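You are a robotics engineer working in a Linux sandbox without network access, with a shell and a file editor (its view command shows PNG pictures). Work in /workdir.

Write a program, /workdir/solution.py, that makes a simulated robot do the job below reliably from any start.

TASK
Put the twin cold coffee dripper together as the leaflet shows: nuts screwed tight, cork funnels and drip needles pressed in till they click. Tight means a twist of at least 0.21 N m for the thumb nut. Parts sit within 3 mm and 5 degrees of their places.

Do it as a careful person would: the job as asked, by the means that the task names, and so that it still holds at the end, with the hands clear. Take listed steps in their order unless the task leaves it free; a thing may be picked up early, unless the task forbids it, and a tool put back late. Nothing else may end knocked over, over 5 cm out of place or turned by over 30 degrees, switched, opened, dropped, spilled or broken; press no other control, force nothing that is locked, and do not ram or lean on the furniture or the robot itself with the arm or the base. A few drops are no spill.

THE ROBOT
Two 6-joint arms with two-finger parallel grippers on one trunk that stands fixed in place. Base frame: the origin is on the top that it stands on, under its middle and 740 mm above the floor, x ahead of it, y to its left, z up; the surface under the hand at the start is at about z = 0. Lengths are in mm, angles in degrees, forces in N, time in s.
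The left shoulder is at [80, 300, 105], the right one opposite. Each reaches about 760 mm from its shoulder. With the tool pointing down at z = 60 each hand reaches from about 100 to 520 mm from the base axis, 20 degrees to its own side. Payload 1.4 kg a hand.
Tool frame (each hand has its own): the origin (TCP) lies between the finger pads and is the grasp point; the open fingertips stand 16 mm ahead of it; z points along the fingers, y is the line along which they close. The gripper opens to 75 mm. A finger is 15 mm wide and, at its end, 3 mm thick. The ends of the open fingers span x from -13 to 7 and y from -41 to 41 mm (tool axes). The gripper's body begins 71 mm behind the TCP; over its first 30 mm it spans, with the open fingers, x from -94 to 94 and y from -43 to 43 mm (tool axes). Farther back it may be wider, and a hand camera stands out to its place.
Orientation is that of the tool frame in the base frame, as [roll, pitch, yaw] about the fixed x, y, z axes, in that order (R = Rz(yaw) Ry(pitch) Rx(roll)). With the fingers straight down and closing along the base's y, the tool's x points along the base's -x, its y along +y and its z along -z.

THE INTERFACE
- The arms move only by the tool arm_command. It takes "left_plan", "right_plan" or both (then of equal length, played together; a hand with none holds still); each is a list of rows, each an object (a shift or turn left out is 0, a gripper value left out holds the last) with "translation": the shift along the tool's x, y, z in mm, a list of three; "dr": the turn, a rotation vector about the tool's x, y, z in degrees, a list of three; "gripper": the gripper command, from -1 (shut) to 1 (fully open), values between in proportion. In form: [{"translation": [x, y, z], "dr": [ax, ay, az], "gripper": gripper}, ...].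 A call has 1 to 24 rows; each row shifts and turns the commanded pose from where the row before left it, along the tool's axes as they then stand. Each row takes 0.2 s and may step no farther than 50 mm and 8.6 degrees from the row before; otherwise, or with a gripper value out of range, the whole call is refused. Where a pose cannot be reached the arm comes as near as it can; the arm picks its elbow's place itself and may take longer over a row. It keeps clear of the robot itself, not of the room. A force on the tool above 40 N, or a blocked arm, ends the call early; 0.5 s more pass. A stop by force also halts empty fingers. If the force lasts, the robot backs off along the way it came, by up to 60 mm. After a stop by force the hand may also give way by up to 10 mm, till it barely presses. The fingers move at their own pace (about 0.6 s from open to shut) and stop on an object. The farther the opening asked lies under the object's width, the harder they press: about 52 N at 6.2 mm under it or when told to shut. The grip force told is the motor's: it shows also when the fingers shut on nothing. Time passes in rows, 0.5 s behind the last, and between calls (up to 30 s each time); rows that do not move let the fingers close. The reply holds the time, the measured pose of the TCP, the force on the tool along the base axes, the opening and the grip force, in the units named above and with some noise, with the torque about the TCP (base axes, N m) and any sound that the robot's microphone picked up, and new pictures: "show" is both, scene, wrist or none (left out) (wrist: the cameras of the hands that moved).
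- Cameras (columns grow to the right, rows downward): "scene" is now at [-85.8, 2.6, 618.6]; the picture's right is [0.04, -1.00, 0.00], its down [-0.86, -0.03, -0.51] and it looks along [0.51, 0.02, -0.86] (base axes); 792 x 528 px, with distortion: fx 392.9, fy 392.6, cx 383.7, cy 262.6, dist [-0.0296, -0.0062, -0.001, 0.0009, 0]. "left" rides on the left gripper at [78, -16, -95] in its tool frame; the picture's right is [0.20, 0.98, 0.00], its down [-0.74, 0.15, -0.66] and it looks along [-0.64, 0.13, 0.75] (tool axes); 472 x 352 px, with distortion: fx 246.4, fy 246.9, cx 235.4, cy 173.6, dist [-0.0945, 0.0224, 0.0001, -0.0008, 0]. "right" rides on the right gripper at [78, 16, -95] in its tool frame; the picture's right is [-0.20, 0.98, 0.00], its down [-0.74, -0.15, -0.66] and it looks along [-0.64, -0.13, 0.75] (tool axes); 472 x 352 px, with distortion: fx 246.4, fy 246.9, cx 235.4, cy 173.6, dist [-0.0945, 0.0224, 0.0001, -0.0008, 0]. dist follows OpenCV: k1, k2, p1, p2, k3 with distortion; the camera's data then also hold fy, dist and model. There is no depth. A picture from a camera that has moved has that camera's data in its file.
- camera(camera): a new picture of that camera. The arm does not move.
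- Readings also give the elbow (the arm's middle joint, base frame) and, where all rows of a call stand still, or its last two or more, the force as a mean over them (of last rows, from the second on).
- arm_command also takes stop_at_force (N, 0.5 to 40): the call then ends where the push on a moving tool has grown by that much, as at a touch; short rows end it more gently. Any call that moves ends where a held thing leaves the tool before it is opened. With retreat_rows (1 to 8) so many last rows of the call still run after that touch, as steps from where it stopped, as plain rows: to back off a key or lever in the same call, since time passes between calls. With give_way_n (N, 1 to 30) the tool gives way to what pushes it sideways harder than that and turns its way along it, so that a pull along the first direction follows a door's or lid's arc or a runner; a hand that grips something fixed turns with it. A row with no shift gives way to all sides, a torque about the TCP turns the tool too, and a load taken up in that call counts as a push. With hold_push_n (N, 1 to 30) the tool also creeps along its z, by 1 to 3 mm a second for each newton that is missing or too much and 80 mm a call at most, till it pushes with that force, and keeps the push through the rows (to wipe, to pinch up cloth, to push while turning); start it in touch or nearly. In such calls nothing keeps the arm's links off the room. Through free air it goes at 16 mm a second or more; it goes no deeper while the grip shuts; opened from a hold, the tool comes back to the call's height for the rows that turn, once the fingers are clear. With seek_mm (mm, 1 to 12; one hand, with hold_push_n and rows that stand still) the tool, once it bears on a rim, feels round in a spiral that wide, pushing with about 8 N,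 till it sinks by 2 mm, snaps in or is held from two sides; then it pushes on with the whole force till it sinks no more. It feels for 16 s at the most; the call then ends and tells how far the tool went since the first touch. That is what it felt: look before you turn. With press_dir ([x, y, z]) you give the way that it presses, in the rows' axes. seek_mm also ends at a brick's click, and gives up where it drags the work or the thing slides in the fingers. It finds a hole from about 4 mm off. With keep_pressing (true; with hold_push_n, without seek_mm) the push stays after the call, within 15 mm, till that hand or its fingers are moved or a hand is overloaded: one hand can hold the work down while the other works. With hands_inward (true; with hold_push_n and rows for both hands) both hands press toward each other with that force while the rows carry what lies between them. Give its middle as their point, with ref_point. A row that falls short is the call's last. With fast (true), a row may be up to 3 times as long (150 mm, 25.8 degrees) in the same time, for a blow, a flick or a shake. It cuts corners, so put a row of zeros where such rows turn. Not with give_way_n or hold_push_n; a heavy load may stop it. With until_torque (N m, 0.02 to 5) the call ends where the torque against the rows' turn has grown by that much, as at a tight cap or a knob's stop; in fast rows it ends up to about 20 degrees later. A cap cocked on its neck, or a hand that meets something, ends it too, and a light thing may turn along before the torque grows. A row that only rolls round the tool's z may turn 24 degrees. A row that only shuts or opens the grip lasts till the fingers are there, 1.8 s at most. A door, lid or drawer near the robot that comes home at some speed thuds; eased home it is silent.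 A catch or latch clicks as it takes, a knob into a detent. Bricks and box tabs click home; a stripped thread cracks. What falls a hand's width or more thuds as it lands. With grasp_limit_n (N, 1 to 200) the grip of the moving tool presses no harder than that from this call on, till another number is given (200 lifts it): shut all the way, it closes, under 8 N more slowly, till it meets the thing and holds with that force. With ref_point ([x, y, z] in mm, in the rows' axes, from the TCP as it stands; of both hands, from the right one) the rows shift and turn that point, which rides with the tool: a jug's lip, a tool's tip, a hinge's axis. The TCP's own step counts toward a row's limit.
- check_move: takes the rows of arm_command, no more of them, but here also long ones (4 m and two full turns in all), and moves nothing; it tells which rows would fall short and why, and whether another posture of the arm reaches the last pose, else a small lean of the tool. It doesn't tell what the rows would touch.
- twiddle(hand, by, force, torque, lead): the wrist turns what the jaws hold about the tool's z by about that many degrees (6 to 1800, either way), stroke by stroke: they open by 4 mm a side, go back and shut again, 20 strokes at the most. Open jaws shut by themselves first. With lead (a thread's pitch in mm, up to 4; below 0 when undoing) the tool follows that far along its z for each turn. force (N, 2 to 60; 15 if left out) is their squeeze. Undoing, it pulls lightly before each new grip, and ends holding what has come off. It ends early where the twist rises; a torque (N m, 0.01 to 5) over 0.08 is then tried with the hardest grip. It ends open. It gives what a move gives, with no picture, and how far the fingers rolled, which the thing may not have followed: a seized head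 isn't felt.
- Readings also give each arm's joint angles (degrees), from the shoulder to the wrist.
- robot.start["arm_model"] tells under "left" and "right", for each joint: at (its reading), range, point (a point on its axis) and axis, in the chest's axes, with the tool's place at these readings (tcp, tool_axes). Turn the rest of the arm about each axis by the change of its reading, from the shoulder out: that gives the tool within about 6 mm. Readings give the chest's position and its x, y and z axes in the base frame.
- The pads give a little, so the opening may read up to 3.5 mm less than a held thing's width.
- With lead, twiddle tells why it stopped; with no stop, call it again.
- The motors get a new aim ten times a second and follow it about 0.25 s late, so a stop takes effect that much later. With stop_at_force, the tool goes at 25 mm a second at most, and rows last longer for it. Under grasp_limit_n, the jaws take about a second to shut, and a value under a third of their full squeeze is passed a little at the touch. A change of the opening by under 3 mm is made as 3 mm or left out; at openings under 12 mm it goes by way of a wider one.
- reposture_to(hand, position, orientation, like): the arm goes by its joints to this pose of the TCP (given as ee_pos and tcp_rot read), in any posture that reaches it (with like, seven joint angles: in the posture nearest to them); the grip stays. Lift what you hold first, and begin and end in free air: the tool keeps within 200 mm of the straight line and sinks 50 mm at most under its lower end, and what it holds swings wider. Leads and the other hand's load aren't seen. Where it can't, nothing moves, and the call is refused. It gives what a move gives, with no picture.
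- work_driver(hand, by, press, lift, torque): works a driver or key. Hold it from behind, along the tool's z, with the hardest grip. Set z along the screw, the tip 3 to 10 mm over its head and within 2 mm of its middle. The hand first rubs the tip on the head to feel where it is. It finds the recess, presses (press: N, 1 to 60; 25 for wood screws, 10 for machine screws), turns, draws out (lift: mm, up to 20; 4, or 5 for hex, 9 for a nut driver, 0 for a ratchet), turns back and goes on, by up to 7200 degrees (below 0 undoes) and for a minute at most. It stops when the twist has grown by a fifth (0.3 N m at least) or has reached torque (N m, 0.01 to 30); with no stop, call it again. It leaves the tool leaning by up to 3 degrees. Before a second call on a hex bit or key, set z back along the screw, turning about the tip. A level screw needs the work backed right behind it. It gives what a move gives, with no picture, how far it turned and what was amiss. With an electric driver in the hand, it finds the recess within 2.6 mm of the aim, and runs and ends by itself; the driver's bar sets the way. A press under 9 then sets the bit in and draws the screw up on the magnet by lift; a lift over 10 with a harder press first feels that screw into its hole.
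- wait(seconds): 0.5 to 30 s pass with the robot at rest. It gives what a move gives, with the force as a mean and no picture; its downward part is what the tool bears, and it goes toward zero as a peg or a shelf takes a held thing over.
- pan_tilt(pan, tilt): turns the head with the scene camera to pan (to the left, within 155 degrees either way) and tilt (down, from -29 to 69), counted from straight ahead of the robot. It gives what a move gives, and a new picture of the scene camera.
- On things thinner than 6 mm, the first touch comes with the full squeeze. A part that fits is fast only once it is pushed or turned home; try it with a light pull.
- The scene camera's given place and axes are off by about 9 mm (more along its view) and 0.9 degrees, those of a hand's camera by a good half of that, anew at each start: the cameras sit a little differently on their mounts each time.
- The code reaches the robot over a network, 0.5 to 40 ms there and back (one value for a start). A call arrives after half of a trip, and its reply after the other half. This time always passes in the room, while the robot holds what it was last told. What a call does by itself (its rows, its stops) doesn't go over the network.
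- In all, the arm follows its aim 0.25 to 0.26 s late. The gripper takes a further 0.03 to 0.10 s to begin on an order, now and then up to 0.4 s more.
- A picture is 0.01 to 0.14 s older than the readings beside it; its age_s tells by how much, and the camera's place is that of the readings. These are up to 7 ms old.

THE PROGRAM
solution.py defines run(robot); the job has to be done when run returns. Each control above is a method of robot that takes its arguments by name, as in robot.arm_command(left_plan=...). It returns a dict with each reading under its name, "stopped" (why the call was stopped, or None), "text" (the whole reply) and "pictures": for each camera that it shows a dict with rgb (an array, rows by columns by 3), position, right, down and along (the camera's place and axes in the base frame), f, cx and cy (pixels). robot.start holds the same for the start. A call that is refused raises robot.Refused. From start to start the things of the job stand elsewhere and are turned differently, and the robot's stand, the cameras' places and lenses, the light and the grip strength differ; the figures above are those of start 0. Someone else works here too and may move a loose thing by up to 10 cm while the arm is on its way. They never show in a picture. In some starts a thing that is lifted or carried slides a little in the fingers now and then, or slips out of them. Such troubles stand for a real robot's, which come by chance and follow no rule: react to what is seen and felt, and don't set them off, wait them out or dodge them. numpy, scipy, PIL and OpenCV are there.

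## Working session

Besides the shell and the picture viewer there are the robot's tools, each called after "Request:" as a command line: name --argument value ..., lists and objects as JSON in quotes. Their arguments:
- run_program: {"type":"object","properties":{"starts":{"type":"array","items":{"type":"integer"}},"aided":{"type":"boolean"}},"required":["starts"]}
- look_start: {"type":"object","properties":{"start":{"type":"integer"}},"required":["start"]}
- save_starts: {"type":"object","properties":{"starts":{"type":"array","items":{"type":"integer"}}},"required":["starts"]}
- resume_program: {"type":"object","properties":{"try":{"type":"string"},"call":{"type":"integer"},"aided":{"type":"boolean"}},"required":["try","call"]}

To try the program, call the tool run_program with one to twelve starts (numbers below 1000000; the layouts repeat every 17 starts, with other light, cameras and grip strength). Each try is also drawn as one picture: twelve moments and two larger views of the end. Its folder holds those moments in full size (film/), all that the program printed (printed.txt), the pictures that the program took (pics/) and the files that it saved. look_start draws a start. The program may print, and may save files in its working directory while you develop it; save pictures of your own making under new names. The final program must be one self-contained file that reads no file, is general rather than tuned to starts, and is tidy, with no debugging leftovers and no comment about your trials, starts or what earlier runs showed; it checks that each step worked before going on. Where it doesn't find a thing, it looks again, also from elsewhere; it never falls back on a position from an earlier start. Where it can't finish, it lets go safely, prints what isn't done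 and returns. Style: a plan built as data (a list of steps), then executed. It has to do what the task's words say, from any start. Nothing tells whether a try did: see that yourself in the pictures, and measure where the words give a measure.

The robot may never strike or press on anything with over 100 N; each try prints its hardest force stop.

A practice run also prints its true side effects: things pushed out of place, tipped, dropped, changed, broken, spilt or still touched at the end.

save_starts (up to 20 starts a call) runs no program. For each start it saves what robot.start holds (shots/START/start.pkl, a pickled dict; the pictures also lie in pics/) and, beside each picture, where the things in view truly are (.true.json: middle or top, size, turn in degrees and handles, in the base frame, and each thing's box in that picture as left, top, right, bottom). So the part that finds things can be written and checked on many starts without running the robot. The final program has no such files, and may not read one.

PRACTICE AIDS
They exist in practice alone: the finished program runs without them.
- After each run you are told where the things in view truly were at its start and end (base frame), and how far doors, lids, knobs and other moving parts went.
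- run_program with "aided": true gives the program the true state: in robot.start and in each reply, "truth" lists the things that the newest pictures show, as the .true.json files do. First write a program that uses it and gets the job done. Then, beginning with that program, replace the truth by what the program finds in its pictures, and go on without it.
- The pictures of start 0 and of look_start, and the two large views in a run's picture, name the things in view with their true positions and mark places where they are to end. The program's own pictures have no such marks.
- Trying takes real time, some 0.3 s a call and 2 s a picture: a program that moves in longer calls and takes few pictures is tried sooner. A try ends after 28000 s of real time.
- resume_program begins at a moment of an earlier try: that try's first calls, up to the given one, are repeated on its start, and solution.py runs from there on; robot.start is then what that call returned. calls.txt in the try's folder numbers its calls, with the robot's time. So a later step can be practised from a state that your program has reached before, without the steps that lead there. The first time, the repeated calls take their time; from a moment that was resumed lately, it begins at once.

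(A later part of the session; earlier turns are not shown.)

```bash
cd /workdir && cat src/c_vision.py src/d_arm.py
```

```text
# ---------------------------------------------------------------------------
# Pictures, and fitting the edges of known shapes to them
# ---------------------------------------------------------------------------
class View:
    """One picture with the pose of the camera that took it, and what carried that camera."""

    def __init__(self, picture, carrier=None):
        self.rgb, self.carrier = picture["rgb"], carrier
        self.pose = shift(*picture["position"])
        self.pose[:3, :3] = Rotation.from_matrix(np.c_[picture["right"], picture["down"], picture["along"]]).as_matrix()
        self.reading = self.pose  # what the carrier needs to tell where its camera was
        self.focal = np.array([picture["f"], picture.get("fy", picture["f"])])
        self.centre = np.array([picture["cx"], picture["cy"]])
        self.distortion = np.asarray(picture.get("dist", np.zeros(5)), float)
        self.masked = np.zeros(self.rgb.shape[:2], np.uint8)
        smooth = cv2.GaussianBlur(20 * np.sqrt(self.rgb.astype(np.float32) + 8), (0, 0), 0.6)
        self.gradient = gx, gy = [cv2.Sobel(smooth, -1, dx, 1 - dx) / 8 for dx in (1, 0)]
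        doubled = np.dstack([(gx * gx - gy * gy).mean(2), (2 * gx * gy).mean(2)])
        self.grain = doubled / (norm(doubled, axis=2, keepdims=True) + 4)  # edge directions, by twice their angle

    @property
    def eye(self):
        return self.pose[:3, 3]

    def to_pixels(self, local):
        flat = local[..., :2] / np.maximum(local[..., 2:], 1e-3)
        x, y = flat[..., 0], flat[..., 1]
        r2 = np.minimum(x * x + y * y, 3)
        k1, k2, p1, p2 = self.distortion[:4]
        gain = 1 + r2 * (k1 + r2 * k2)
        bent = [x * gain + 2 * p1 * x * y + p2 * (r2 + 2 * x * x), y * gain + p1 * (r2 + 2 * y * y) + 2 * p2 * x * y]
        return np.stack(bent, -1) * self.focal + self.centre

    def project(self, points):
        return self.to_pixels(apply(inv(self.pose), points))

    def on_level(self, pixels, z):
        """Where the rays through the pixels meet a level plane; NaN where they do not."""
        matrix = np.array([[self.focal[0], 0, self.centre[0]], [0, self.focal[1], self.centre[1]], [0, 0, 1]])
        flat = cv2.undistortPoints(np.asarray(pixels, float).reshape(-1, 1, 2), matrix, self.distortion)[:, 0]
        rays = np.c_[flat, np.ones(len(flat))] @ self.pose[:3, :3].T
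        return self.eye + rays * ((z - self.eye[2]) / np.where(rays[:, 2] < -0.1, rays[:, 2], np.nan))[:, None]

    def pixel_grid(self, step):
        rows, columns = self.masked.shape
        return np.stack(np.meshgrid(np.arange(4, columns - 4, step), np.arange(4, rows - 4, step)), -1).reshape(-1, 2)

    def colours(self, things):
        """Lightness, red over green and green over blue as logarithms, counted from the table's own colour."""
        red, green, blue = cv2.split(np.log(cv2.GaussianBlur(self.rgb.astype(np.float32), (0, 0), 0.8) + 6))
        colours = np.dstack([(red + green + blue) / 3, red - green, green - blue])
        spots = self.on_level(self.pixel_grid(12), 0)
        spots = spots[on_table(spots)]
        spots = spots[self.unhidden(spots, things)]
        seen = sample(colours, self.project(spots)) if len(spots) > 20 else colours[::12, ::12].reshape(-1, 3)
        greyest = seen[np.argsort(norm(seen[:, 1:], axis=1))[:int(0.7 * len(seen))]]
        return colours - np.median(seen[norm(seen[:, 1:] - np.median(greyest[:, 1:], 0), axis=1) < 0.08], 0)

    def shows(self, points):
        """Which points fall within the picture and not on a masked part of it."""
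        local = apply(inv(self.pose), points)
        pixels = self.to_pixels(local)
        size = np.array(self.rgb.shape[1::-1])
        inside = (local[..., 2] > 20) & ((pixels > 3) & (pixels < size - 4)).all(-1)
        index = np.clip(np.round(pixels), 0, size - 1).astype(int)
        return inside & (self.masked[index[..., 1], index[..., 0]] == 0)

    def unhidden(self, points, things):
        keep = self.shows(points)
        for thing in things:
            if keep.any() and thing.near_sight(points[keep], self.eye):
                keep[keep] = ~thing.hides(points[keep], self.eye)
        return keep

    def mask_balls(self, balls):
        local = apply(inv(self.pose), balls[:, :3])
        around = np.array([[np.cos(a), np.sin(a), 0] for a in np.arange(0, 2 * np.pi, 0.5)])
        for centre, radius in zip(local, balls[:, 3]):
            if centre[2] > radius + 20:
                facing = Rotation.align_vectors(centre[None], UP[None])[0].apply(around)
                self.mask_hull(apply(self.pose, centre + radius * facing), 1)

    def mask_hull(self, points, margin):
        hull = cv2.convexHull(np.clip(self.project(points), -2e4, 2e4).round().astype(np.int32))
        cv2.fillConvexPoly(self.masked, hull, 1)
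        cv2.polylines(self.masked, [hull], True, 1, 2 * margin + 1)

    def normals(self, points, directions):
        along = self.project(points + 0.2 * directions) - self.project(points)
        return along[..., ::-1] * [1, -1] / np.maximum(norm(along, axis=-1, keepdims=True), 1e-9)

    def contrast(self, pixels, normals):
        """Strength of the edge across the normals, less what runs the other way."""
        gx, gy = (sample(image, pixels) for image in self.gradient)
        nx, ny = normals[..., :1], normals[..., 1:]
        across, along = (np.sqrt((g * g).mean(-1)) for g in (gx * nx + gy * ny, gx * ny - gy * nx))
        return across - 0.5 * along

    def visible_edges(self, thing, others, pixel_spacing=3.0):
        spacing = np.clip(pixel_spacing * norm(thing.foot - self.eye) / self.focal[0], 1.0, 12.0)
        points, directions = thing.edges(self.eye, spacing)
        keep = self.unhidden(points, [other for other in others if other is not thing])
        return points[keep], directions[keep]

    def nearest_edges(self, points, normals, reach):
        """Offsets in pixels from the points to the nearest strong edges, and their strengths."""
        steps = np.arange(-reach - 0.5, reach + 0.6, 0.5)
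        profile = self.contrast(self.project(points)[:, None] + normals[:, None] * steps[:, None], normals[:, None])
        peaks = (profile[:, 1:-1] >= profile[:, :-2]) & (profile[:, 1:-1] > profile[:, 2:])
        merit = peaks * np.minimum(profile[:, 1:-1], 12) * np.exp(-((steps[1:-1] / reach) ** 2))
        best, rows = merit.argmax(1) + 1, np.arange(len(points))
        before, top, after = (profile[rows, best + k] for k in (-1, 0, 1))
        offsets = steps[best] + 0.25 * (before - after) / np.minimum(before - 2 * top + after, -1e-6)
        return np.clip(offsets, -reach, reach), np.where(merit.max(1) > 0, top, 0)

    def evidence(self, points, directions, reach):
        """Normal equations for a small motion of the points in the camera's frame."""
        if not len(points):
            return np.zeros((6, 6)), np.zeros(6)
        normals = self.normals(points, directions)
        offsets, strengths = self.nearest_edges(points, normals, reach)
        local = apply(inv(self.pose), points)
        pixels = self.to_pixels(local)
        slope = np.stack([((self.to_pixels(local + 0.01 * axis) - pixels) * normals).sum(1) / 0.01 for axis in np.eye(3)], 1)
        jacobian = np.c_[slope, np.radians(np.cross(local, slope))]
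        weights = np.clip(strengths - FAINT_EDGE, 0, 3) / 3 / (1 + (offsets / max(0.4, reach / 3)) ** 2)
        return jacobian.T @ (jacobian * weights[:, None]), jacobian.T @ (weights * offsets)

    def agreement(self, thing, others, reach=1.0):
        """Share of the thing's visible edges that the picture bears out, and how many there are."""
        points, directions = self.visible_edges(thing, others)
        if not len(points):
            return 0.0, 0
        offsets, strengths = self.nearest_edges(points, self.normals(points, directions), reach + 1)
        return float(np.mean((np.abs(offsets) < reach) & (strengths > 2 * FAINT_EDGE))), len(points)

    def fit_of(self, points, normals, blur=0):
        """How well each of a stack of point sets lies along the picture's edges."""
        grain = cv2.GaussianBlur(self.grain * (self.masked == 0)[..., None], (0, 0), blur) if blur else self.grain
        doubled = np.c_[normals[:, 0] ** 2 - normals[:, 1] ** 2, 2 * normals[:, 0] * normals[:, 1]]
        return (sample(grain, self.project(points)) * doubled).sum(-1).mean(-1)

    def best_step(self, points, directions, frame, spread):
        """Search, from blurred to sharp, for the nudge() in a frame that puts edge points on edges."""
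        random = np.random.default_rng(0)
        normals, local = self.normals(points, directions), apply(inv(frame), points)
        count = min(2500, 12 ** np.count_nonzero(spread))
        steps = random.normal(size=(count, 6)) * spread
        for blur in (5, 4, 3, 2, 1.5, 1):
            turns = frame[:3, :3] @ Rotation.from_rotvec(steps[:, 3:], degrees=True).as_matrix()
            moved = local @ turns.transpose(0, 2, 1) + apply(frame, steps[:, :3])[:, None]
            best = steps[np.argsort(-self.fit_of(moved, normals, blur))[:10 + count // 100]]
            scatter = random.normal(size=(count // 4 + 30, len(best))) @ (best - best.mean(0)) * 0.6 / np.sqrt(len(best))
            jitter = random.normal(size=scatter.shape) * spread * 0.02 * blur
            steps = np.vstack([best, best[random.integers(len(best), size=len(scatter))] + scatter + jitter])
        return best[0]


FAINT_EDGE = 0.7


def on_table(points):
    """Which points are over the part of the table that the arms can reach."""
    with np.errstate(invalid="ignore"):
        return (points[..., 0] > 0) & (points[..., 0] < 740) & (np.abs(points[..., 1]) < 820)


def sample(image, pixels):
    flat = np.ascontiguousarray(pixels, np.float32).reshape(-1, 2)
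    padded = np.resize(flat, (len(flat) // 1024 + 1, 1024, 2))
    values = cv2.remap(image, padded, None, cv2.INTER_LINEAR, borderMode=cv2.BORDER_REPLICATE)
    return values.reshape(padded.shape[0] * 1024, -1)[:len(flat)].reshape(pixels.shape[:-1] + image.shape[2:])


def adjust(pairs, others, assign, spread, reaches, start=None):
    """Fit parameters so that things lie on their edges in the pictures.

    pairs lists (view, thing); assign(values) sets the poses of both from the parameters,
    whose prior is zero with the given spread. Returns the values and their uncertainty.
    """
    spread = np.asarray(spread, float)
    values = np.zeros(len(spread)) if start is None else np.array(start, float)

    def relative(trial):
        assign(trial)
        return inv([view.pose for view, thing in pairs]) @ [thing.pose for view, thing in pairs]

    for reach in reaches:
        back = inv(relative(values))
        motions = np.array([relative(values + 1e-3 * unit) @ back for unit in np.eye(len(values))])
        spin = np.degrees(motions[..., [2, 0, 1], [1, 2, 0]] - motions[..., [1, 2, 0], [2, 0, 1]]) / 2
        slopes = np.concatenate([motions[..., :3, 3], spin], -1) / 1e-3
        assign(values)
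        matrix, vector = np.diag(spread ** -2), -values * spread ** -2
        for k, (view, thing) in enumerate(pairs):
            information, pull = view.evidence(*view.visible_edges(thing, others), reach)
            matrix += slopes[:, k] @ information @ slopes[:, k].T
            vector += slopes[:, k] @ pull
        values = values + np.linalg.solve(matrix, vector)
    assign(values)
    return values, np.sqrt(np.diag(inv(matrix)))


def align(view, things, others, frame, spread, reaches=(3, 2, 1.5, 1.5), search=False):
    """Move things together onto their edges; the spread is that of shifts and turns in a frame."""
    poses, spread = [thing.pose for thing in things], np.asarray(spread, float)

    def assign(step):
        for thing, pose in zip(things, poses):
            thing.pose = frame @ nudge(step) @ inv(frame) @ pose

    start = None
    if search:
        points, directions = (np.vstack(part) for part in zip(*[view.visible_edges(thing, others, 5) for thing in things]))
        if len(points):
            stride = len(points) // 350 + 1
            start = view.best_step(points[::stride], directions[::stride], frame, spread)
    return adjust([(view, thing) for thing in things], others, assign, np.maximum(spread, 1e-3), reaches, start)


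# ---------------------------------------------------------------------------
# The arms
# ---------------------------------------------------------------------------
class Trouble(Exception):
    """A step did not go as planned."""


FULL_OPENING = 75.0
JOINT_FRICTION = np.array([0.2, 0.45, 0.35, 0.5, 0.4, 0.45])  # degrees by which a joint trails its aim
JOINT_LEVER = np.radians([450, 450, 400, 260, 200, 100])  # mm that the hand moves for a degree
JOINT_FLEX = np.array([0, 0.06, 0.04, 0.7, 0.7, 0])  # degrees per N m that the motors do not see
TRAVEL_POSTURE = np.array([0.0, -30.0, 90.0, 78.0, 0.0, 0.0])

# The left hand's camera and fingers in its tool frame; the right hand is their mirror image.
CAMERA_MOUNT = shift(77.85, -16.15, -95.2)
CAMERA_MOUNT[:3, :3] = Rotation.from_matrix([[0.2028, -0.7388, -0.6426], [0.9792, 0.1535, 0.1326], [0, -0.6561, 0.7546]]).as_matrix()
FINGER_HULL = np.array([[5.5, 0, 16.5], [5.5, 3, 16.5], [5.7, 7.7, -12], [6, 25, -52], [6, 25, -74], [-60, 25, -64],
                        [-60, 3, -46], [-8.5, 3, 12.5], [-8.5, 0, 12.5], [-60, 0, -46], [-60, 0, -64], [6, 0, -64]])
FINGER_OUTLINES = {
    -1: [[(5.4, -2.8, 16.15), (5.7, -7.65, -11.8), (5.85, -25.2, -54.2), (6.1, -25, -62.1), (-59.7, -24.8, -62.4)],
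         [(5.4, -2.8, 16.15), (3.8, -0.3, 17.5), (-9.3, 0.3, 10.6), (-60, -3.1, -46.2)]],
    1: [[(4.5, 0.3, 15.85), (5.2, 3, 16.2), (5.5, 7.7, -11.5), (4.9, 23.8, -48.5), (3.5, 25.4, -73.85)],
        [(4.5, 0.3, 15.85), (-6.7, -0.4, 13.7), (-52.1, 2, -37.55)],
        [(6.7, -34.7, -64.4), (7.15, -22.8, -64.4)], [(-2.2, -35.5, -64.3), (-20, -35.3, -63.9)]],
}
LINK_BALLS = {
    1: [(0, 0, z, 46) for z in (0, 40, 80, 125, 170, 215, 264)],
    2: [(-40, 0, 40, 44)] + [(-60, 0, z, 36) for z in (85, 125, 165, 205)],
    3: [(0, 0, 0, 42), (0, 0, 40, 42)],
    5: [(0, 0, 0, 42), (0, 0, 40, 40)],
}
HAND_BALLS = [(x, y, -82, 21) for x in (-76, -44, -12) for y in (-26, 0, 26)]


def polyline(corners, spacing):
    return np.vstack([segment(a, b, spacing) for a, b in zip(corners, corners[1:])])


@dataclass(eq=False)
class Fingers:
    """The outline of a hand's own fingers, as a thing that edges can be fitted to."""
    lines: np.ndarray
    pose: np.ndarray
    foot = np.zeros(3)

    def edges(self, eye, spacing):
        return apply(self.pose, self.lines[:, :3]), self.lines[:, 3:] @ self.pose[:3, :3].T


class Arm:
    """One arm: where its hand truly is, given what the motors read, and how to move it."""

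    # Joint offsets, shift and tilt of the arm's foot, joint flex beyond the usual, shift of the hand.
    ERROR_SPREAD = np.array([0.5, 0.5, 0.5, 4, 4, 4, 8, 8, 5, 0.4, 0.4, 0.4, 0.04, 0.04, 0.3, 0.3, 3, 3, 3])

    def __init__(self, robot, name):
        self.robot, self.name, self.side = robot, name, SIDES[name]
        self.mount = np.diag([1.0, self.side, 1.0, 1.0]) @ CAMERA_MOUNT @ np.diag([self.side, 1.0, 1.0, 1.0])
        self.errors = np.zeros(len(self.ERROR_SPREAD))
        self.load = None
        self.grip = None  # pose of the load in the tool frame
        self.read(robot.start)
        self.aim = self.joints

    # -- where the hand is --------------------------------------------------

    def read(self, reply):
        tool = shift(*reply[f"{self.name}_ee_pos"])
        tool[:3, :3] = Rotation.from_euler("xyz", reply[f"{self.name}_tcp_rot"], degrees=True).as_matrix()
        self.joints = inverse_kinematics(tool, self.side)
        self.opening = reply[f"{self.name}_grip_width"]
        self.reply = reply
        if self.load:
            self.load.pose = self.tool() @ self.grip
        return reply

    def footing(self):
        return nudge(self.errors[6:12], np.array([LINKS[0][0, 3], self.side * ARM_SPACING, 0]))

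    def camera(self, joints):
        return self.tool(joints) @ self.mount

    def misreading(self, joints):
        """By how much the joints truly stand beyond their readings."""
        return self.errors[:6] + (JOINT_FLEX + np.r_[0, self.errors[12:16], 0]) * weight_torques(joints)

    def links(self, joints):
        footing = self.footing()
        links = [footing @ pose for pose in link_poses(joints + self.misreading(joints), self.side)]
        return links[:6] + [links[6] @ shift(*self.errors[16:])]

    def tool(self, joints=None):
        return self.links(self.joints if joints is None else joints)[-1]

    def joints_for(self, tool):
        joints = inverse_kinematics(inv(self.footing()) @ tool @ shift(*-self.errors[16:]), self.side)
        return joints - self.misreading(joints - self.misreading(joints))

    def jacobian(self, joints, point):
        """Shift of a point (mm) and turn (degrees) of the hand for a degree of each joint."""
        links = self.links(joints)
        axes = np.array([link[:3, axis] for link, axis in zip(links, JOINT_AXES)])
        levers = point - np.array([link[:3, 3] for link in links[:6]])
        return np.c_[np.radians(np.cross(axes, levers)), axes].T

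    def finger_points(self, corners, sign, opening):
        return (np.asarray(corners, float) + [0, sign * opening / 2, 0]) * [1, self.side, 1]

    def body_balls(self):
        """Balls (x, y, z, radius) that cover the whole arm as it stands."""
        links, hand = self.links(self.joints), self.hand_balls(self.opening)
        parts = [(links[link], np.array(balls, float)) for link, balls in LINK_BALLS.items()] + [(links[6], hand[hand[:, 3] > 0])]
        parts.append((links[6], np.array([(x, y, z, 30) for x, z in ((-5, -8), (-20, -45)) for y in (-35, 35)], float)))
        parts.append((links[0], np.array([(0, 0, 25, 44), (8, 0, 65, 48)], float)))
        return np.vstack([np.c_[apply(pose, balls[:, :3]), balls[:, 3]] for pose, balls in parts])

    def hand_balls(self, opening):
        """Balls (x, y, z, radius) in the tool frame that cover the gripper and its camera."""
        outline = np.vstack([FINGER_HULL, polyline([*FINGER_HULL, FINGER_HULL[0]], 7)[:, :3]])
        fingers = np.vstack([self.finger_points(outline * [1, sign, 1], sign, opening) for sign in (1, -1)])
        stalk = np.linspace(self.mount[:3, 3], [0, 0, -110], 5)
        return np.vstack([np.c_[fingers, np.zeros(len(fingers))], HAND_BALLS, np.c_[stalk, [16, 9, 9, 9, 9]]])

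    # -- pictures -------------------------------------------------------------

    def view(self, reply=None):
        """The hand camera's picture, from the given reply or newly taken, with the fingers masked."""
        reply = reply or self.robot.camera(camera=self.name)
        view = View(reply["pictures"][self.name], self)
        view.pose = self.mount
        for sign in (1, -1):
            view.mask_hull(self.finger_points(FINGER_HULL * [1, sign, 1], sign, self.opening), 2)
        view.mask_hull(np.array([(x, y, z) for x in (-70, 7) for y in (-60, 60) for z in (-70, -74)], float), 3)
        view.reading, view.pose = self.joints, self.camera(self.joints)
        return view

    def find_camera_mount(self, reply):
        """Fit the camera's place on the hand to the outline of the open fingers; tells whether that worked."""
        lines = np.vstack([polyline(self.finger_points(corners, sign, self.opening), 2.0)
                           for sign, outlines in FINGER_OUTLINES.items() for corners in outlines])
        view, fingers = View(reply["pictures"][self.name]), Fingers(lines, np.eye(4))
        view.pose = self.mount
        align(view, [fingers], [], self.mount, [5, 5, 5, 0.4, 0.4, 0.4], (4, 3, 2, 2, 1.5, 1.5), search=True)
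        found = view.agreement(fingers, [])[0] > 0.75
        if found:
            self.mount = inv(fingers.pose) @ self.mount
        return found

    # -- moving ---------------------------------------------------------------

    def follow(self, waypoints, opening=None, rest=1, pace=1.0, **options):
        """Send the joints' aim through the waypoints. Returns the last reply."""
        aims = [self.aim]
        for waypoint in waypoints:
            start, count = aims[-1], 1
            while not fits_rows(link_poses(np.linspace(start, waypoint, count + 1), self.side)[-1], pace):
                count += 1 + count // 8
            aims += list(np.linspace(start, waypoint, count + 1)[1:])
        aims += [aims[-1]] * max(rest, 2 - len(aims))
        poses = link_poses(np.array(aims), self.side)[-1]
        steps = inv(poses[:-1]) @ poses[1:]
        rows = [{"translation": step[:3, 3].tolist(), "dr": spin.tolist()} for step, spin in zip(steps, rotation_vector(steps))]
        if opening is not None:
            rows[0]["gripper"] = float(np.clip(2 * opening / FULL_OPENING - 1, -1, 1))
        show = options.pop("show", "none")
        for first in range(0, len(rows), 24):
            last = min(first + 24, len(rows))
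            reply = self.read(self.robot.arm_command(**{f"{self.name}_plan": rows[first:last]}, show=show if last == len(rows) else "none", **options))
            self.aim = aims[last]
            if reply["stopped"] or "out of reach" in reply["text"]:
                self.aim = self.joints
                raise Trouble(f"the {self.name} arm was stopped: {reply['stopped'] or 'out of reach'}")
        return reply

    def resync(self, joints=None):
        """Give the arm an absolute aim, which rows alone cannot."""
        joints = self.joints if joints is None else joints
        pose = link_poses(joints, self.side)[-1]
        angles = Rotation.from_matrix(pose[:3, :3]).as_euler("xyz", degrees=True)
        self.read(self.robot.reposture_to(hand=self.name, position=pose[:3, 3].tolist(), orientation=angles.tolist()))
        self.aim = joints

    def line(self, start, end, spacing=8.0):
        """Joint angles along a straight move of the tool."""
        step = difference(end, start, start[:3, 3])
        count = int(np.ceil(max(norm(step[:3]) / spacing, norm(step[3:]) / 4, 1)))
        return self.joints_for(np.array([blend(start, end, (k + 1) / count) for k in range(count)]))


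class Head:
    """The scene camera on its mast."""

    ERROR_SPREAD = np.array([6, 6, 8, 0.5, 0.5, 0.5])  # shift and tilt of the camera on its mount

    def __init__(self, robot, arms):
        self.robot, self.arms = robot, arms
        self.errors = np.zeros(6)

    def camera(self, told):
        return told @ nudge(self.errors)

    def view(self, reply):
        view = View(reply["pictures"]["scene"], self)
        view.pose = self.camera(view.reading)
        for arm in self.arms:
            view.mask_balls(arm.body_balls() + [0, 0, 0, 8])
        return view

    def look(self, pan, tilt=55.0):
        return self.view(self.robot.pan_tilt(pan=float(np.clip(pan, -80, 80)), tilt=tilt))


def fits_rows(poses, pace):
    steps = inv(poses[:-1]) @ poses[1:]
    return norm(steps[:, :3, 3], axis=1).max() <= 45 * pace and norm(rotation_vector(steps), axis=1).max() <= 8 * pace


# ---------------------------------------------------------------------------
# Keeping clear of things
# ---------------------------------------------------------------------------
ROBOT_BODY = [Thing("mast", standing(-40, 0), Shape([Round(52, 0, 700)]), False)] + [
    Thing("arm foot", standing(60, side * ARM_SPACING), Shape([Round(60, 0, 150), Block(38, 102, 0, 8)]), False) for side in (1, -1)]
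SELF_GAP = 12.0  # the robot refuses to come nearer than this to its own upper arm


def gaps(points, radii, obstacles):
    """For each of a stack of point sets, the smallest gap to the obstacles, up to 60 mm."""
    gap = np.full(len(points), 60.0)
    for thing in obstacles:
        near = np.abs(points - thing.foot).max(-1) < thing.shape.extent + 60 + radii
        if near.any():
            distance = np.full(near.shape, np.inf)
            distance[near] = thing.distance(points[near])
            gap = np.minimum(gap, (distance - radii).min(1))
    return gap


class Clearance:
    """Tells how far an arm in given postures, with what it carries, stays from everything else."""

    def __init__(self, arm, obstacles, opening, load=None, grip=None, mates=()):
        self.arm = arm
        self.obstacles = [thing for thing in obstacles if thing is not load]
        self.hand = arm.hand_balls(opening)
        self.cargo = apply(grip, load.shape.surface) if load else np.zeros((0, 3))
        self.mates = mates

    def __call__(self, joints):
        joints = np.atleast_2d(joints)
        usable = joint_margin(joints) > 0
        links = self.arm.links(np.where(usable[:, None], joints, TRAVEL_POSTURE))

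        def carried(link, points):
            return points[:, :3] @ links[link][:, :3, :3].transpose(0, 2, 1) + links[link][:, None, :3, 3]

        balls = {link: np.array(found, float) for link, found in LINK_BALLS.items()}
        limbs = np.concatenate([carried(link, found) for link, found in balls.items()], 1)
        limb_radii = np.concatenate([found[:, 3] for found in balls.values()])
        hand, radii = carried(6, self.hand), self.hand[:, 3]
        gap = np.minimum(gaps(hand, radii, self.obstacles + ROBOT_BODY), (hand[..., 2] - radii).min(1))
        upper = len(balls[1])
        gap = np.minimum(gap, gaps(limbs[:, 2:upper], limb_radii[2:upper], self.obstacles + ROBOT_BODY[:1]))
        gap = np.minimum(gap, gaps(limbs[:, upper:], limb_radii[upper:], self.obstacles + ROBOT_BODY))
        gap = np.minimum(gap, (limbs[..., 2] - limb_radii).min(1))
        if len(self.cargo):
            cargo = carried(6, self.cargo)
            gap = np.minimum(gap, gaps(cargo, 0.0, [thing for thing in self.obstacles if thing not in self.mates] + ROBOT_BODY))
            if not self.mates:
                gap = np.minimum(gap, cargo[..., 2].min(1))
            hand, radii = np.concatenate([hand, cargo], 1), np.r_[radii, np.zeros(len(self.cargo))]
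        to_upper_arm = norm(hand[:, :, None] - limbs[:, None, :upper], axis=-1).min(-1) - radii - limb_radii[0] - SELF_GAP
        return np.where(usable, np.minimum(gap, to_upper_arm.min(1)), -99.0)


def travel(a, b):
    return norm((np.asarray(a) - b) * JOINT_LEVER, axis=-1)


def find_route(start, goal, clearance, room=28.0):
    """Waypoints from one posture to another that keep room around the arm, less near both ends."""
    start_gap, goal_gap = clearance(np.array([start, goal])) - 1.5

    def free(a, b):
        path = np.linspace(a, b, int(travel(a, b) / 14) + 2)
        needed = np.minimum(room, np.minimum(start_gap + 0.12 * travel(path, start), goal_gap + 0.12 * travel(path, goal)))
        return all((clearance(path[k::3]) >= needed[k::3]).all() for k in range(min(3, len(path))))

    if free(start, goal):
        return [goal]
    random = np.random.default_rng(0)
    raised = [np.r_[end[0], TRAVEL_POSTURE[1:]] for end in (start, goal)]
    vias = [end + share * (high - end) for share in (0.25, 0.5, 1.0) for end, high in zip((start, goal), raised)]
    vias[4:4] = [(start + goal) / 2 + share * ((raised[0] + raised[1]) - (start + goal)) / 2 for share in (0.3, 0.6)]
    trees = [[[start]], [[goal]]]
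    for attempt in range(250):
        if attempt < len(vias):
            via = vias[attempt]
        else:
            ends = random.permutation([start, goal, *raised])
            via = ends[0] + random.uniform(0, 0.7) * (ends[1] - ends[0]) + random.normal(0, [12, 10, 10, 12, 10, 15])
        if clearance(via)[0] < min(room, start_gap + 0.12 * travel(via, start), goal_gap + 0.12 * travel(via, goal)):
            continue
        branches = []
        for tree in trees:
            nearest = sorted(tree, key=lambda branch: travel(branch[-1], via) + 40 * len(branch))[:3]
            branch = next((branch for branch in nearest if free(branch[-1], via)), None)
            if branch:
                tree.append(branch + [via])
                branches.append(branch)
        if len(branches) == 2:
            return (branches[0] + [via] + branches[1][::-1])[1:]
    if room > 10:
        return find_route(start, goal, clearance, room / 2)
    raise Trouble("no free way for the arm")
```

```bash
cd /workdir && cat src/e_finding.py src/f_survey.py
```

```text
# ---------------------------------------------------------------------------
# Finding things in a picture by their colour and their edges
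# ---------------------------------------------------------------------------
def ring(radius, *heights):
    return np.array([(radius * np.cos(a), radius * np.sin(a), z) for z in heights for a in np.arange(0, 2 * np.pi, 0.9)])


def strips(x, y, z):
    return np.array([(a, b, z) for a in (-x, x) for b in np.linspace(-y, y, 4)], float)


@dataclass(frozen=True)
class Look:
    """Points on a thing, and the colour that they show in the terms of View.colours()."""
    probes: np.ndarray
    colour: tuple
    spread: tuple


LOOKS = {
    "base": Look(strips(42, 132, 24), (-0.35, -0.01, -0.01), (0.15, 0.03, 0.03)),
    "shelf": Look(strips(24, 122, 10), (-0.36, 0.27, 0.20), (0.25, 0.06, 0.08)),
    "leg rack": Look(strips(28, 25, 18), (-0.17, 0.27, 0.44), (0.30, 0.06, 0.12)),
    "needle rack": Look(strips(9, 38, 24), (-0.11, 0.26, 0.43), (0.30, 0.06, 0.12)),
    "leg": Look(ring(4, 35, 95), (-0.80, 0.32, 0.29), (0.40, 0.09, 0.10)),
    "needle": Look(ring(2, 78), (-0.70, 1.17, 0.14), (0.40, 0.35, 0.20)),
    "tank": Look(ring(18, 25, 75), (-0.73, -0.32, -0.28), (0.35, 0.12, 0.12)),
    "cork": Look(ring(19, 15), (0.15, 0.23, 0.43), (0.25, 0.06, 0.09)),
    "filter": Look(ring(16, 3), (-0.25, 0.23, 0.78), (0.35, 0.08, 0.30)),
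    "nut": Look(ring(8, 15), (-0.20, 0.22, 0.85), (0.50, 0.08, 0.22)),
    "lid": Look(ring(19, 15), (-0.87, 0.02, 0.0), (0.30, 0.05, 0.05)),
    "cup": Look(ring(17, 30, 55), (-0.35, 0.0, 0.01), (0.45, 0.035, 0.04)),
    "flask": Look(ring(16, 12, 50), (-0.14, -0.04, 0.03), (0.20, 0.018, 0.03)),
}


def likeness(colours, kind):
    look = LOOKS[kind]
    return np.exp(-0.5 * (((colours - np.float32(look.colour)) / np.float32(look.spread)) ** 2).sum(-1)).astype(np.float32)


def candidates(view, tint, kind, stance, places, tiles):
    """The best place in each tile of the picture for a thing in one stance, as (score, pose)."""
    probes = apply(stance, LOOKS[kind].probes)
    keep = np.flatnonzero(sum(sample(tint, view.project(places + probe)) for probe in probes[::3]) > 0.25 * len(probes[::3]))
    colour = sample(tint, view.project(places[keep, None] + probes)).mean(1)
    keep, colour = keep[colour > 0.3], colour[colour > 0.3]
    found = []
    for tile in np.unique(tiles[keep]):
        here = tiles[keep] == tile
        spots = places[keep[here]]
        middle = spots.mean(0)
        thing = Thing(kind, shift(*middle) @ stance)
        spacing = max(thing.shape.extent / 14, 4 * norm(middle - view.eye) / view.focal[0])
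        points, directions = thing.edges(view.eye, spacing)
        scores = view.fit_of(points + (spots - middle)[:, None], view.normals(points, directions)) * np.sqrt(colour[here])
        found.append((scores.max(), shift(*spots[scores.argmax()]) @ stance))
    return found


def credit(view, tint, thing, others):
    """From 0 to 1, how well the picture bears out a thing where it is taken to be; None if too little of it shows."""
    others = [other for other in others if other is not thing and not other.shape.clear]
    probes = apply(thing.pose, LOOKS[thing.kind].probes)
    shown = view.unhidden(probes, others)
    share, count = view.agreement(thing, others)
    if shown.mean() < 0.4 or count < 12:
        return None
    return share * np.sqrt(sample(tint, view.project(probes[shown])).mean())


def find(view, colours, kind, stances, wanted, others, most=6):
    """Things of a kind that the picture shows where wanted(places) holds, best first, as (credit, thing)."""
    tint, pixels = likeness(colours, kind), view.pixel_grid(2)
    found = []
    for stance in stances:
        middle = apply(stance, LOOKS[kind].probes.mean(0))
        places = view.on_level(pixels, middle[2]) - middle
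        keep = on_table(places)
        keep[keep] = wanted(places[keep]) & view.shows(places[keep] + middle)
        found += candidates(view, tint, kind, stance, places[keep], (pixels[keep] // 48) @ [1, 100])
    things = []
    for score, pose in sorted(found, key=lambda item: -item[0]):
        if len(things) < most and all(norm(pose[:3, 3] - thing.foot) > 15 for thing in things):
            things.append(Thing(kind, pose))
    for thing in things:
        align(view, [thing], others, shift(*thing.foot), [4, 4, 0, 0, 0, 3], (3, 2, 1.5))
    return sorted([(credit(view, tint, thing, others) or 0.0, thing) for thing in things], key=lambda item: -item[0])


# ---------------------------------------------------------------------------
# What stands where
# ---------------------------------------------------------------------------
# Things that lie ready in a fixed arrangement: the height at which each stands, and what it holds.
FIXTURES = {
    "base": (0, []),
    "shelf": (12, []),
    "leg rack": (0, [("leg", shift(0, side * 50, 4)) for side in (1, -1)]),
    "needle rack": (0, [("needle", shift(0, side * 28, 8)) for side in (1, -1)]),
}
LOOSE_KINDS = ("tank", "cork", "filter", "lid", "nut", "cup", "flask")
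SURE = {"cup": 0.5, "flask": 0.33, "tank": 0.42}  # credit from which a find counts; 0.6 for other kinds
VIEW_WOBBLE = [0.6, 0.6, 0.6, 0.12, 0.12, 0.12]  # how far one view may be from what its carrier tells


def sure(kind):
    return SURE.get(kind, 0.6)


def vacant(places, things, gap):
    """Which places on the table are at least so far from the things."""
    free = np.ones(len(places), bool)
    for thing in things:
        free &= thing.distance(places * [1, 1, 0] + UP * (thing.foot[2] + 0.6 * thing.shape.height)) > gap
    return free


def fit_together(views, things, carriers, reaches, move_things=True):
    """Fit the errors of the cameras' carriers, and the places of the things, to all the views at once."""
    poses = [thing.pose for thing in things]
    freedoms = [[15, 15] + [2] * (not thing.shape.round) for thing in things] if move_things else []
    spreads = [carrier.ERROR_SPREAD for carrier in carriers] + [VIEW_WOBBLE] * len(views) + freedoms
    ends = np.cumsum([len(spread) for spread in spreads])
    last = [None] * len(spreads)

    def assign(values):
        parts = np.split(values, ends[:-1])
        changed = [not np.array_equal(part, old) for part, old in zip(parts, last)]
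        last[:] = parts
        for carrier, errors in zip(carriers, parts):
            carrier.errors = errors
        for k, view in enumerate(views, len(carriers)):
            if changed[k] or any(changed[:len(carriers)]):
                view.pose = view.carrier.camera(view.reading) @ nudge(parts[k])
        for k, (thing, pose, _) in enumerate(zip(things, poses, freedoms), len(carriers) + len(views)):
            if changed[k]:
                thing.pose = pose @ standing(*parts[k][:2], 0, *parts[k][2:])

    start = np.zeros(ends[-1])
    start[:ends[len(carriers) - 1]] = np.concatenate([carrier.errors for carrier in carriers])
    pairs = [(view, thing) for view in views for thing in things if len(view.visible_edges(thing, things)[0]) > 10]
    if pairs:
        adjust(pairs, things, assign, np.concatenate(spreads), reaches, start)


def overall_agreement(view, things):
    """The share of all the things' edges that a view bears out."""
    shares, counts = np.transpose([view.agreement(thing, things) for thing in things])
    return shares @ counts / max(counts.sum(), 150)


def locate_camera(view, things, target, spread):
    """Correct the pose of a view by the things that it shows, which lie around a target."""
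    poses = [thing.pose for thing in things]
    frame = shift(*target - view.eye) @ view.pose
    step, _ = align(view, things, things, frame, spread, (5, 4, 3, 2), search=True)
    for thing, pose in zip(things, poses):
        thing.pose = pose
    view.pose = inv(frame @ nudge(step) @ inv(frame)) @ view.pose


def calibrate(arm, views):
    """Set an arm's errors so that they explain where its camera was found to be."""
    def misfit(errors):
        arm.errors = errors
        offs = [difference(view.pose, arm.camera(view.reading), view.eye + 300 * view.pose[:3, 2]) for view in views]
        return np.r_[(np.array(offs) / [2, 2, 2, 0.5, 0.5, 0.5]).ravel(), errors / arm.ERROR_SPREAD]

    arm.errors = least_squares(misfit, arm.errors, max_nfev=8).x


class World:
    """The things on the table, as far as they have been seen."""

    def __init__(self):
        self.things = []
        self.hints = []  # (credit, thing) of doubtful finds

    def of_kind(self, kind):
        return [thing for thing in self.things if thing.kind == kind]

    @property
    def base(self):
        return self.of_kind("base")[0]

    def missing(self):
        return [kind for kind in LOOSE_KINDS if len(self.of_kind(kind)) < 2]

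    def near_base(self, places):
        return np.abs(apply(inv(self.base.pose), places)[:, 1]) < 500

    def find_fixtures(self, view):
        """Add the fixtures that a scene view shows; tells whether all are known now."""
        colours = view.colours(self.things)
        for kind, (z, contents) in FIXTURES.items():
            if self.of_kind(kind):
                continue
            if kind == "base":
                yaws, wanted = np.arange(-45, 46, 3.0), on_table
            else:
                yaws = yaw_of(self.base.pose) + np.arange(-24, 25, 3.0)
                wanted = lambda places: self.near_base(places) & vacant(places, self.things, 15)
            finds = find(view, colours, kind, [standing(0, 0, z, yaw) for yaw in yaws], wanted, self.things, most=3)
            if not finds or finds[0][0] < 0.5:
                return False
            fixture = finds[0][1]
            self.things += [fixture] + [Thing(name, fixture.pose @ place) for name, place in contents]
        return True

    def find_missing(self, view):
        """Add the loose things that a view shows and that are not known yet."""
        colours = view.colours(self.things) if self.missing() else None
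        for kind in self.missing():
            wanted = lambda places: self.near_base(places) & vacant(places, self.things + ROBOT_BODY, 12)
            for score, thing in find(view, colours, kind, [np.eye(4)], wanted, self.things):
                if not vacant(thing.foot[None], self.things, 12)[0]:
                    continue
                if score > sure(kind) and kind in self.missing():
                    self.things.append(thing)
                elif score > 0.5 * sure(kind):
                    self.hints.append((score / sure(kind), thing))
```

```bash
cd /workdir && cat dev/lib.py dev/data.py dev/t4.py dev/harness.py dev/e8.py dev/build.py dev/last.sh
```

```text
import glob,pickle,sys,time,json,os
for _f in sorted(glob.glob('/workdir/src/[a-y]_*.py')): exec(compile(open(_f).read(),_f,'exec'))
np.set_printoptions(precision=2,suppress=True,linewidth=200)
NAMES={'coffee flask':'flask','cork funnel':'cork','dripper leg':'leg','dripper shelf':'shelf','thumb nut':'nut','grounds cup':'cup','mesh filter':'filter','water tank':'tank','drip needle':'needle','tank lid':'lid'}
class Fake:
    def __init__(s,start): s.start=start
def draw(view,things,others=None,S=2,col=(0,255,0),img=None):
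    if img is None: img=cv2.resize(view.rgb,None,fx=S,fy=S,interpolation=cv2.INTER_CUBIC)
    for t in things:
        P,_=view.visible_edges(t,things if others is None else others)
        for u in view.project(P): cv2.circle(img,tuple(np.round(((u+.5)*S-.5)*8).astype(int)),7,col,-1,cv2.LINE_AA,3)
    return img
def save(f,img): cv2.imwrite(f,np.ascontiguousarray(img[...,::-1]))
def grid(ims,cols):
    h=max(i.shape[0] for i in ims);w=max(i.shape[1] for i in ims);M=np.zeros((h*((len(ims)+cols-1)//cols),w*cols,3),np.uint8)
    for k,i in enumerate(ims): M[k//cols*h:k//cols*h+i.shape[0],k%cols*w:k%cols*w+i.shape[1]]=i
    return M
exec(open('/workdir/dev/lib.py').read())
def logfile(s): return f"/workdir/runs/{'034' if s<9 else '035'}_start{s}/log.pkl"
def load(s):
    log=pickle.load(open(logfile(s),'rb'));T=[]
    for n,k,o in log:
        for t in o.get('truth',[]):
            kd=NAMES[t['name']];c=t['centre']
            if not any(x.kind==kd and norm(x.foot[:2]-c[:2])<5 for x in T): T.append(Thing(kd,standing(c[0],c[1],t['foot_top_z'][0])))
    y0=[t for t in T if t.kind=='shelf'][0].foot[1]
    fixed=[Thing('base',standing(370,y0)),Thing('leg rack',standing(490,y0)),Thing('needle rack',standing(230,y0-215))]
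    if sum(t.kind=='needle' for t in T)<2: T=[t for t in T if t.kind!='needle']+[Thing('needle',standing(230,y0-d,8)) for d in(187,243)]
    return log,fixed+T,y0
exec(open('/workdir/dev/data.py').read())
out={}
for s in map(int,sys.argv[1:]):
    log,T,y0=load(s);rb=Fake(log[0][2]);arms={h:Arm(rb,h) for h in SIDES};head=Head(rb,list(arms.values()));t0=time.time()
    for a in arms.values(): assert a.find_camera_mount(rb.start)
    W=World();SV=[];V={h:[] for h in arms}
    for n,k,o in log[1:]:
        if 'left_ee_pos' in o:
            for a in arms.values(): a.read(o)
        if n in('camera','pan_tilt'): SV.append(head.view(o))
        elif n=='arm_command':
            for h in o.get('pictures',{}): V[h].append(arms[h].view(o))
    v=SV[0];ok=W.find_fixtures(v);t1=time.time();W.find_missing(v);m0=W.missing();fit_together([v],W.things,[head],(3,2,1.5));t2=time.time()
    ag=[]
    for h,a in arms.items():
        done=[]
        for w in V[h][:3]:
            w.pose=a.camera(w.reading);tg=W.base.foot+[0,0,20]
            locate_camera(w,W.things,tg,[9,9,6,1.5,1.5,1.5] if done else [26,26,14,4,4,4]);ag.append(overall_agreement(w,W.things))
            if ag[-1]>.3: done.append(w);calibrate(a,done)
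        a.done=done
    t3=time.time();VV=[v]+sum([a.done for a in arms.values()],[])
    fit_together(VV,W.things,[head,*arms.values()],(4,3,2,2,1.5,1.5));t4=time.time()
    ag2=[overall_agreement(w,W.things) for w in VV]
    G=W.base.pose@inv(T[0].pose);E=[]
    for t in W.things:
        d=[norm(apply(inv(G),t.foot)-x.foot) for x in T if x.kind==t.kind]
        E.append(min(d) if d else 99)
    E=np.array(E)
    res=[]
    for h,a in arms.items():
        for w in V[h][3:]:
            w.pose=p=a.camera(w.reading);tg=w.eye+w.pose[:3,2]*200;locate_camera(w,W.things,tg,[4,4,4,.7,.7,.7]);d=difference(w.pose,p,tg);res.append((round(norm(d[:3]),1),round(norm(d[3:]),1)))
    print(s,ok,m0,'ag',np.array(ag),np.array(ag2),'\n   base',difference(W.base.pose,T[0].pose,T[0].foot)[[0,1,5]],'err',np.median(E).round(1),[(t.kind,t.foot[:2].round().tolist(),e.round()) for t,e in zip(W.things,E) if e>2.5],'\n   res',np.array(res).T.tolist(),'tool',[a.errors[16:] for a in arms.values()],'t',np.diff([t0,t1,t2,t3,t4]).round(1),flush=True)
    out[s]=dict(arms={h:(a.errors,a.mount) for h,a in arms.items()},head=head.errors,things=[(t.kind,t.pose) for t in W.things])
    pickle.dump(out[s],open(f'/workdir/dev/surv{s}.pkl','wb'))
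import pickle,time,sys,os,traceback
np.set_printoptions(precision=2,suppress=True,linewidth=200)
NAMES={'coffee flask':'flask','cork funnel':'cork','dripper leg':'leg','dripper shelf':'shelf','thumb nut':'nut','grounds cup':'cup','mesh filter':'filter','water tank':'tank','drip needle':'needle','tank lid':'lid'}
class Log:
    def __init__(s,r): s.r=r; s.log=[('start',{},r.start)]; s.start=r.start; s.Refused=r.Refused; s.f=open('log.txt','w'); s.n=0
    def __getattr__(s,n):
        def f(**k):
            t=time.time();o=getattr(s.r,n)(**k); s.log.append((n,k,o)); s.n+=1
            h='left' if 'left_plan' in k or k.get('hand')=='left' or k.get('camera')=='left' else 'right'
            extra={a:b for a,b in o.items() if not a.startswith(('left_','right_','chest','head','text','truth','pictures','clock','left joints','right joints')) and b is not None}
            s.say(f"  #{s.n} {n} {h} t={o.get('clock')} real={time.time()-t:.1f} rows={len(k.get(h+'_plan',[]))} F={o.get(h+'_contact_force')} M={o.get(h+'_moment')} w={o.get(h+'_grip_width')} {extra or ''}")
            return o
        return f
    def say(s,*a): print(*a,file=s.f,flush=True)
    def save(s): pickle.dump(s.log,open('log.pkl','wb'))
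def draw(view,things,others=None,S=2,col=(0,255,0),img=None):
    if img is None: img=cv2.resize(view.rgb,None,fx=S,fy=S,interpolation=cv2.INTER_CUBIC)
    for t in things:
        P,_=view.visible_edges(t,things if others is None else others,5)
        for u in view.project(P): cv2.circle(img,tuple(np.round(((u+.5)*S-.5)*8).astype(int)),7,col,-1,cv2.LINE_AA,3)
    return img
def save(f,img): cv2.imwrite(f,np.ascontiguousarray(img[...,::-1]))
def truth_near(o,kind,p):
    c=[t for t in o.get('truth',[]) if NAMES[t['name']]==kind]
    if not c: return None
    t=min(c,key=lambda t:norm(np.array(t['centre'])-p));return t['centre'],t['foot_top_z'],t['yaw'],t['tilt']
PARK=lambda a:np.array([135*a.side,20,55,75,0,0.])
def viewpoints(arm,target,distance):
    az,el,roll=(g.ravel() for g in np.meshgrid(np.arange(0,360,20.),[35.,50,65,80],np.arange(0,360,30.)))
    cam=shift(*target)@turn(Z,az)@turn(Y,90+el)@shift(z=-distance)@turn(Z,roll)@turn(X,-15)
    return arm.joints_for(cam@inv(arm.mount)),el
def experiment(r,j):
    for a in j.arms.values():
        a.resync();a.follow([np.r_[a.aim[0],TRAVEL_POSTURE[1:]],np.r_[90*a.side,TRAVEL_POSTURE[1:]],PARK(a)],opening=75)
    seen=[]
    o=r.camera(camera='scene');seen+=o['truth']
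    for p in (-40,40,0): seen+=r.pan_tilt(pan=p,tilt=55)['truth']
    y0=[t for t in seen if t['name']=='dripper shelf'][0]['centre'][1]
    j.things=[Thing('base',standing(370,y0)),Thing('leg rack',standing(490,y0)),Thing('needle rack',standing(230,y0-215))]
    for t in seen:
        c=t['centre'];k=NAMES[t['name']]
        if not any(x.kind==k and norm(x.foot[:2]-c[:2])<5 for x in j.things): j.things.append(Thing(k,standing(c[0],c[1],t['foot_top_z'][0])))
    j.extra=[Thing('board',standing(640,y0),Shape([Block(80,1200,0,330)])),Thing('stand',standing(430,y0+425),Shape([Block(65,65,0,210)])),Thing('x',standing(400,y0+1000),Shape([Block(300,300,0,260)])),Thing('low',standing(400,y0),Shape([Block(300,1200,0,70)]))]
    rng=np.random.default_rng(int(abs(r.start['head pan, tilt'][0])*10))
    for a in j.arms.values():
        done=[]
        targets=[(np.array([370,y0,20.]),d) for d in (340,300,260)]
        near=[t for t in j.things if t.kind not in('base','leg rack','needle rack','leg','shelf','needle') and np.hypot(t.foot[0]-60,t.foot[1]-300*a.side)<480]
        targets+=[(near[i].foot+[0,0,20],220) for i in rng.permutation(len(near))[:3]]
        for target,d in targets:
            for dd in (d,d+50,d+100):
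                q,el=viewpoints(a,target,dd);ok=joint_margin(q)>4;q,el=q[ok],el[ok]
                if not len(q): continue
                c=j.clear(a,75)(q);sc=el*.5-.03*travel(q,a.aim)-1000*(c<35)
                if done and d>220: sc+=.6*np.minimum(np.min([norm((q-x)[:,3:],axis=1) for x in done],0),70)
                i=sc.argmax()
                if sc[i]>-500: break
            else: r.say('no view',target);continue
            r.say('view',a.name,target,dd,q[i],el[i],c[i]);done.append(q[i])
            j.go(a,q[i],rest=2,show='wrist')
        j.go(a,PARK(a))
import glob,sys
out=''.join(open(f).read() for f in sorted(glob.glob('/workdir/src/[a-y]_*.py')))
out+=''.join('\n\n'+open(f).read() for f in sys.argv[1:]) if sys.argv[1:] else open('/workdir/src/z_main.py').read()
open('/workdir/solution.py','w').write(out);compile(out,'solution.py','exec');print(len(out.split('\n')),'lines')
cd /workdir; date; d=$(ls -d runs/* | tail -1); echo $d; cat $d/log.txt | sed 's/np.float64//g; s/arm_command//; s/real=[0-9.]* //' | { if [ "$1" = q ]; then grep -v '^  #.*w=[0-9.]* $'; else cat; fi; } | cut -c1-300
```

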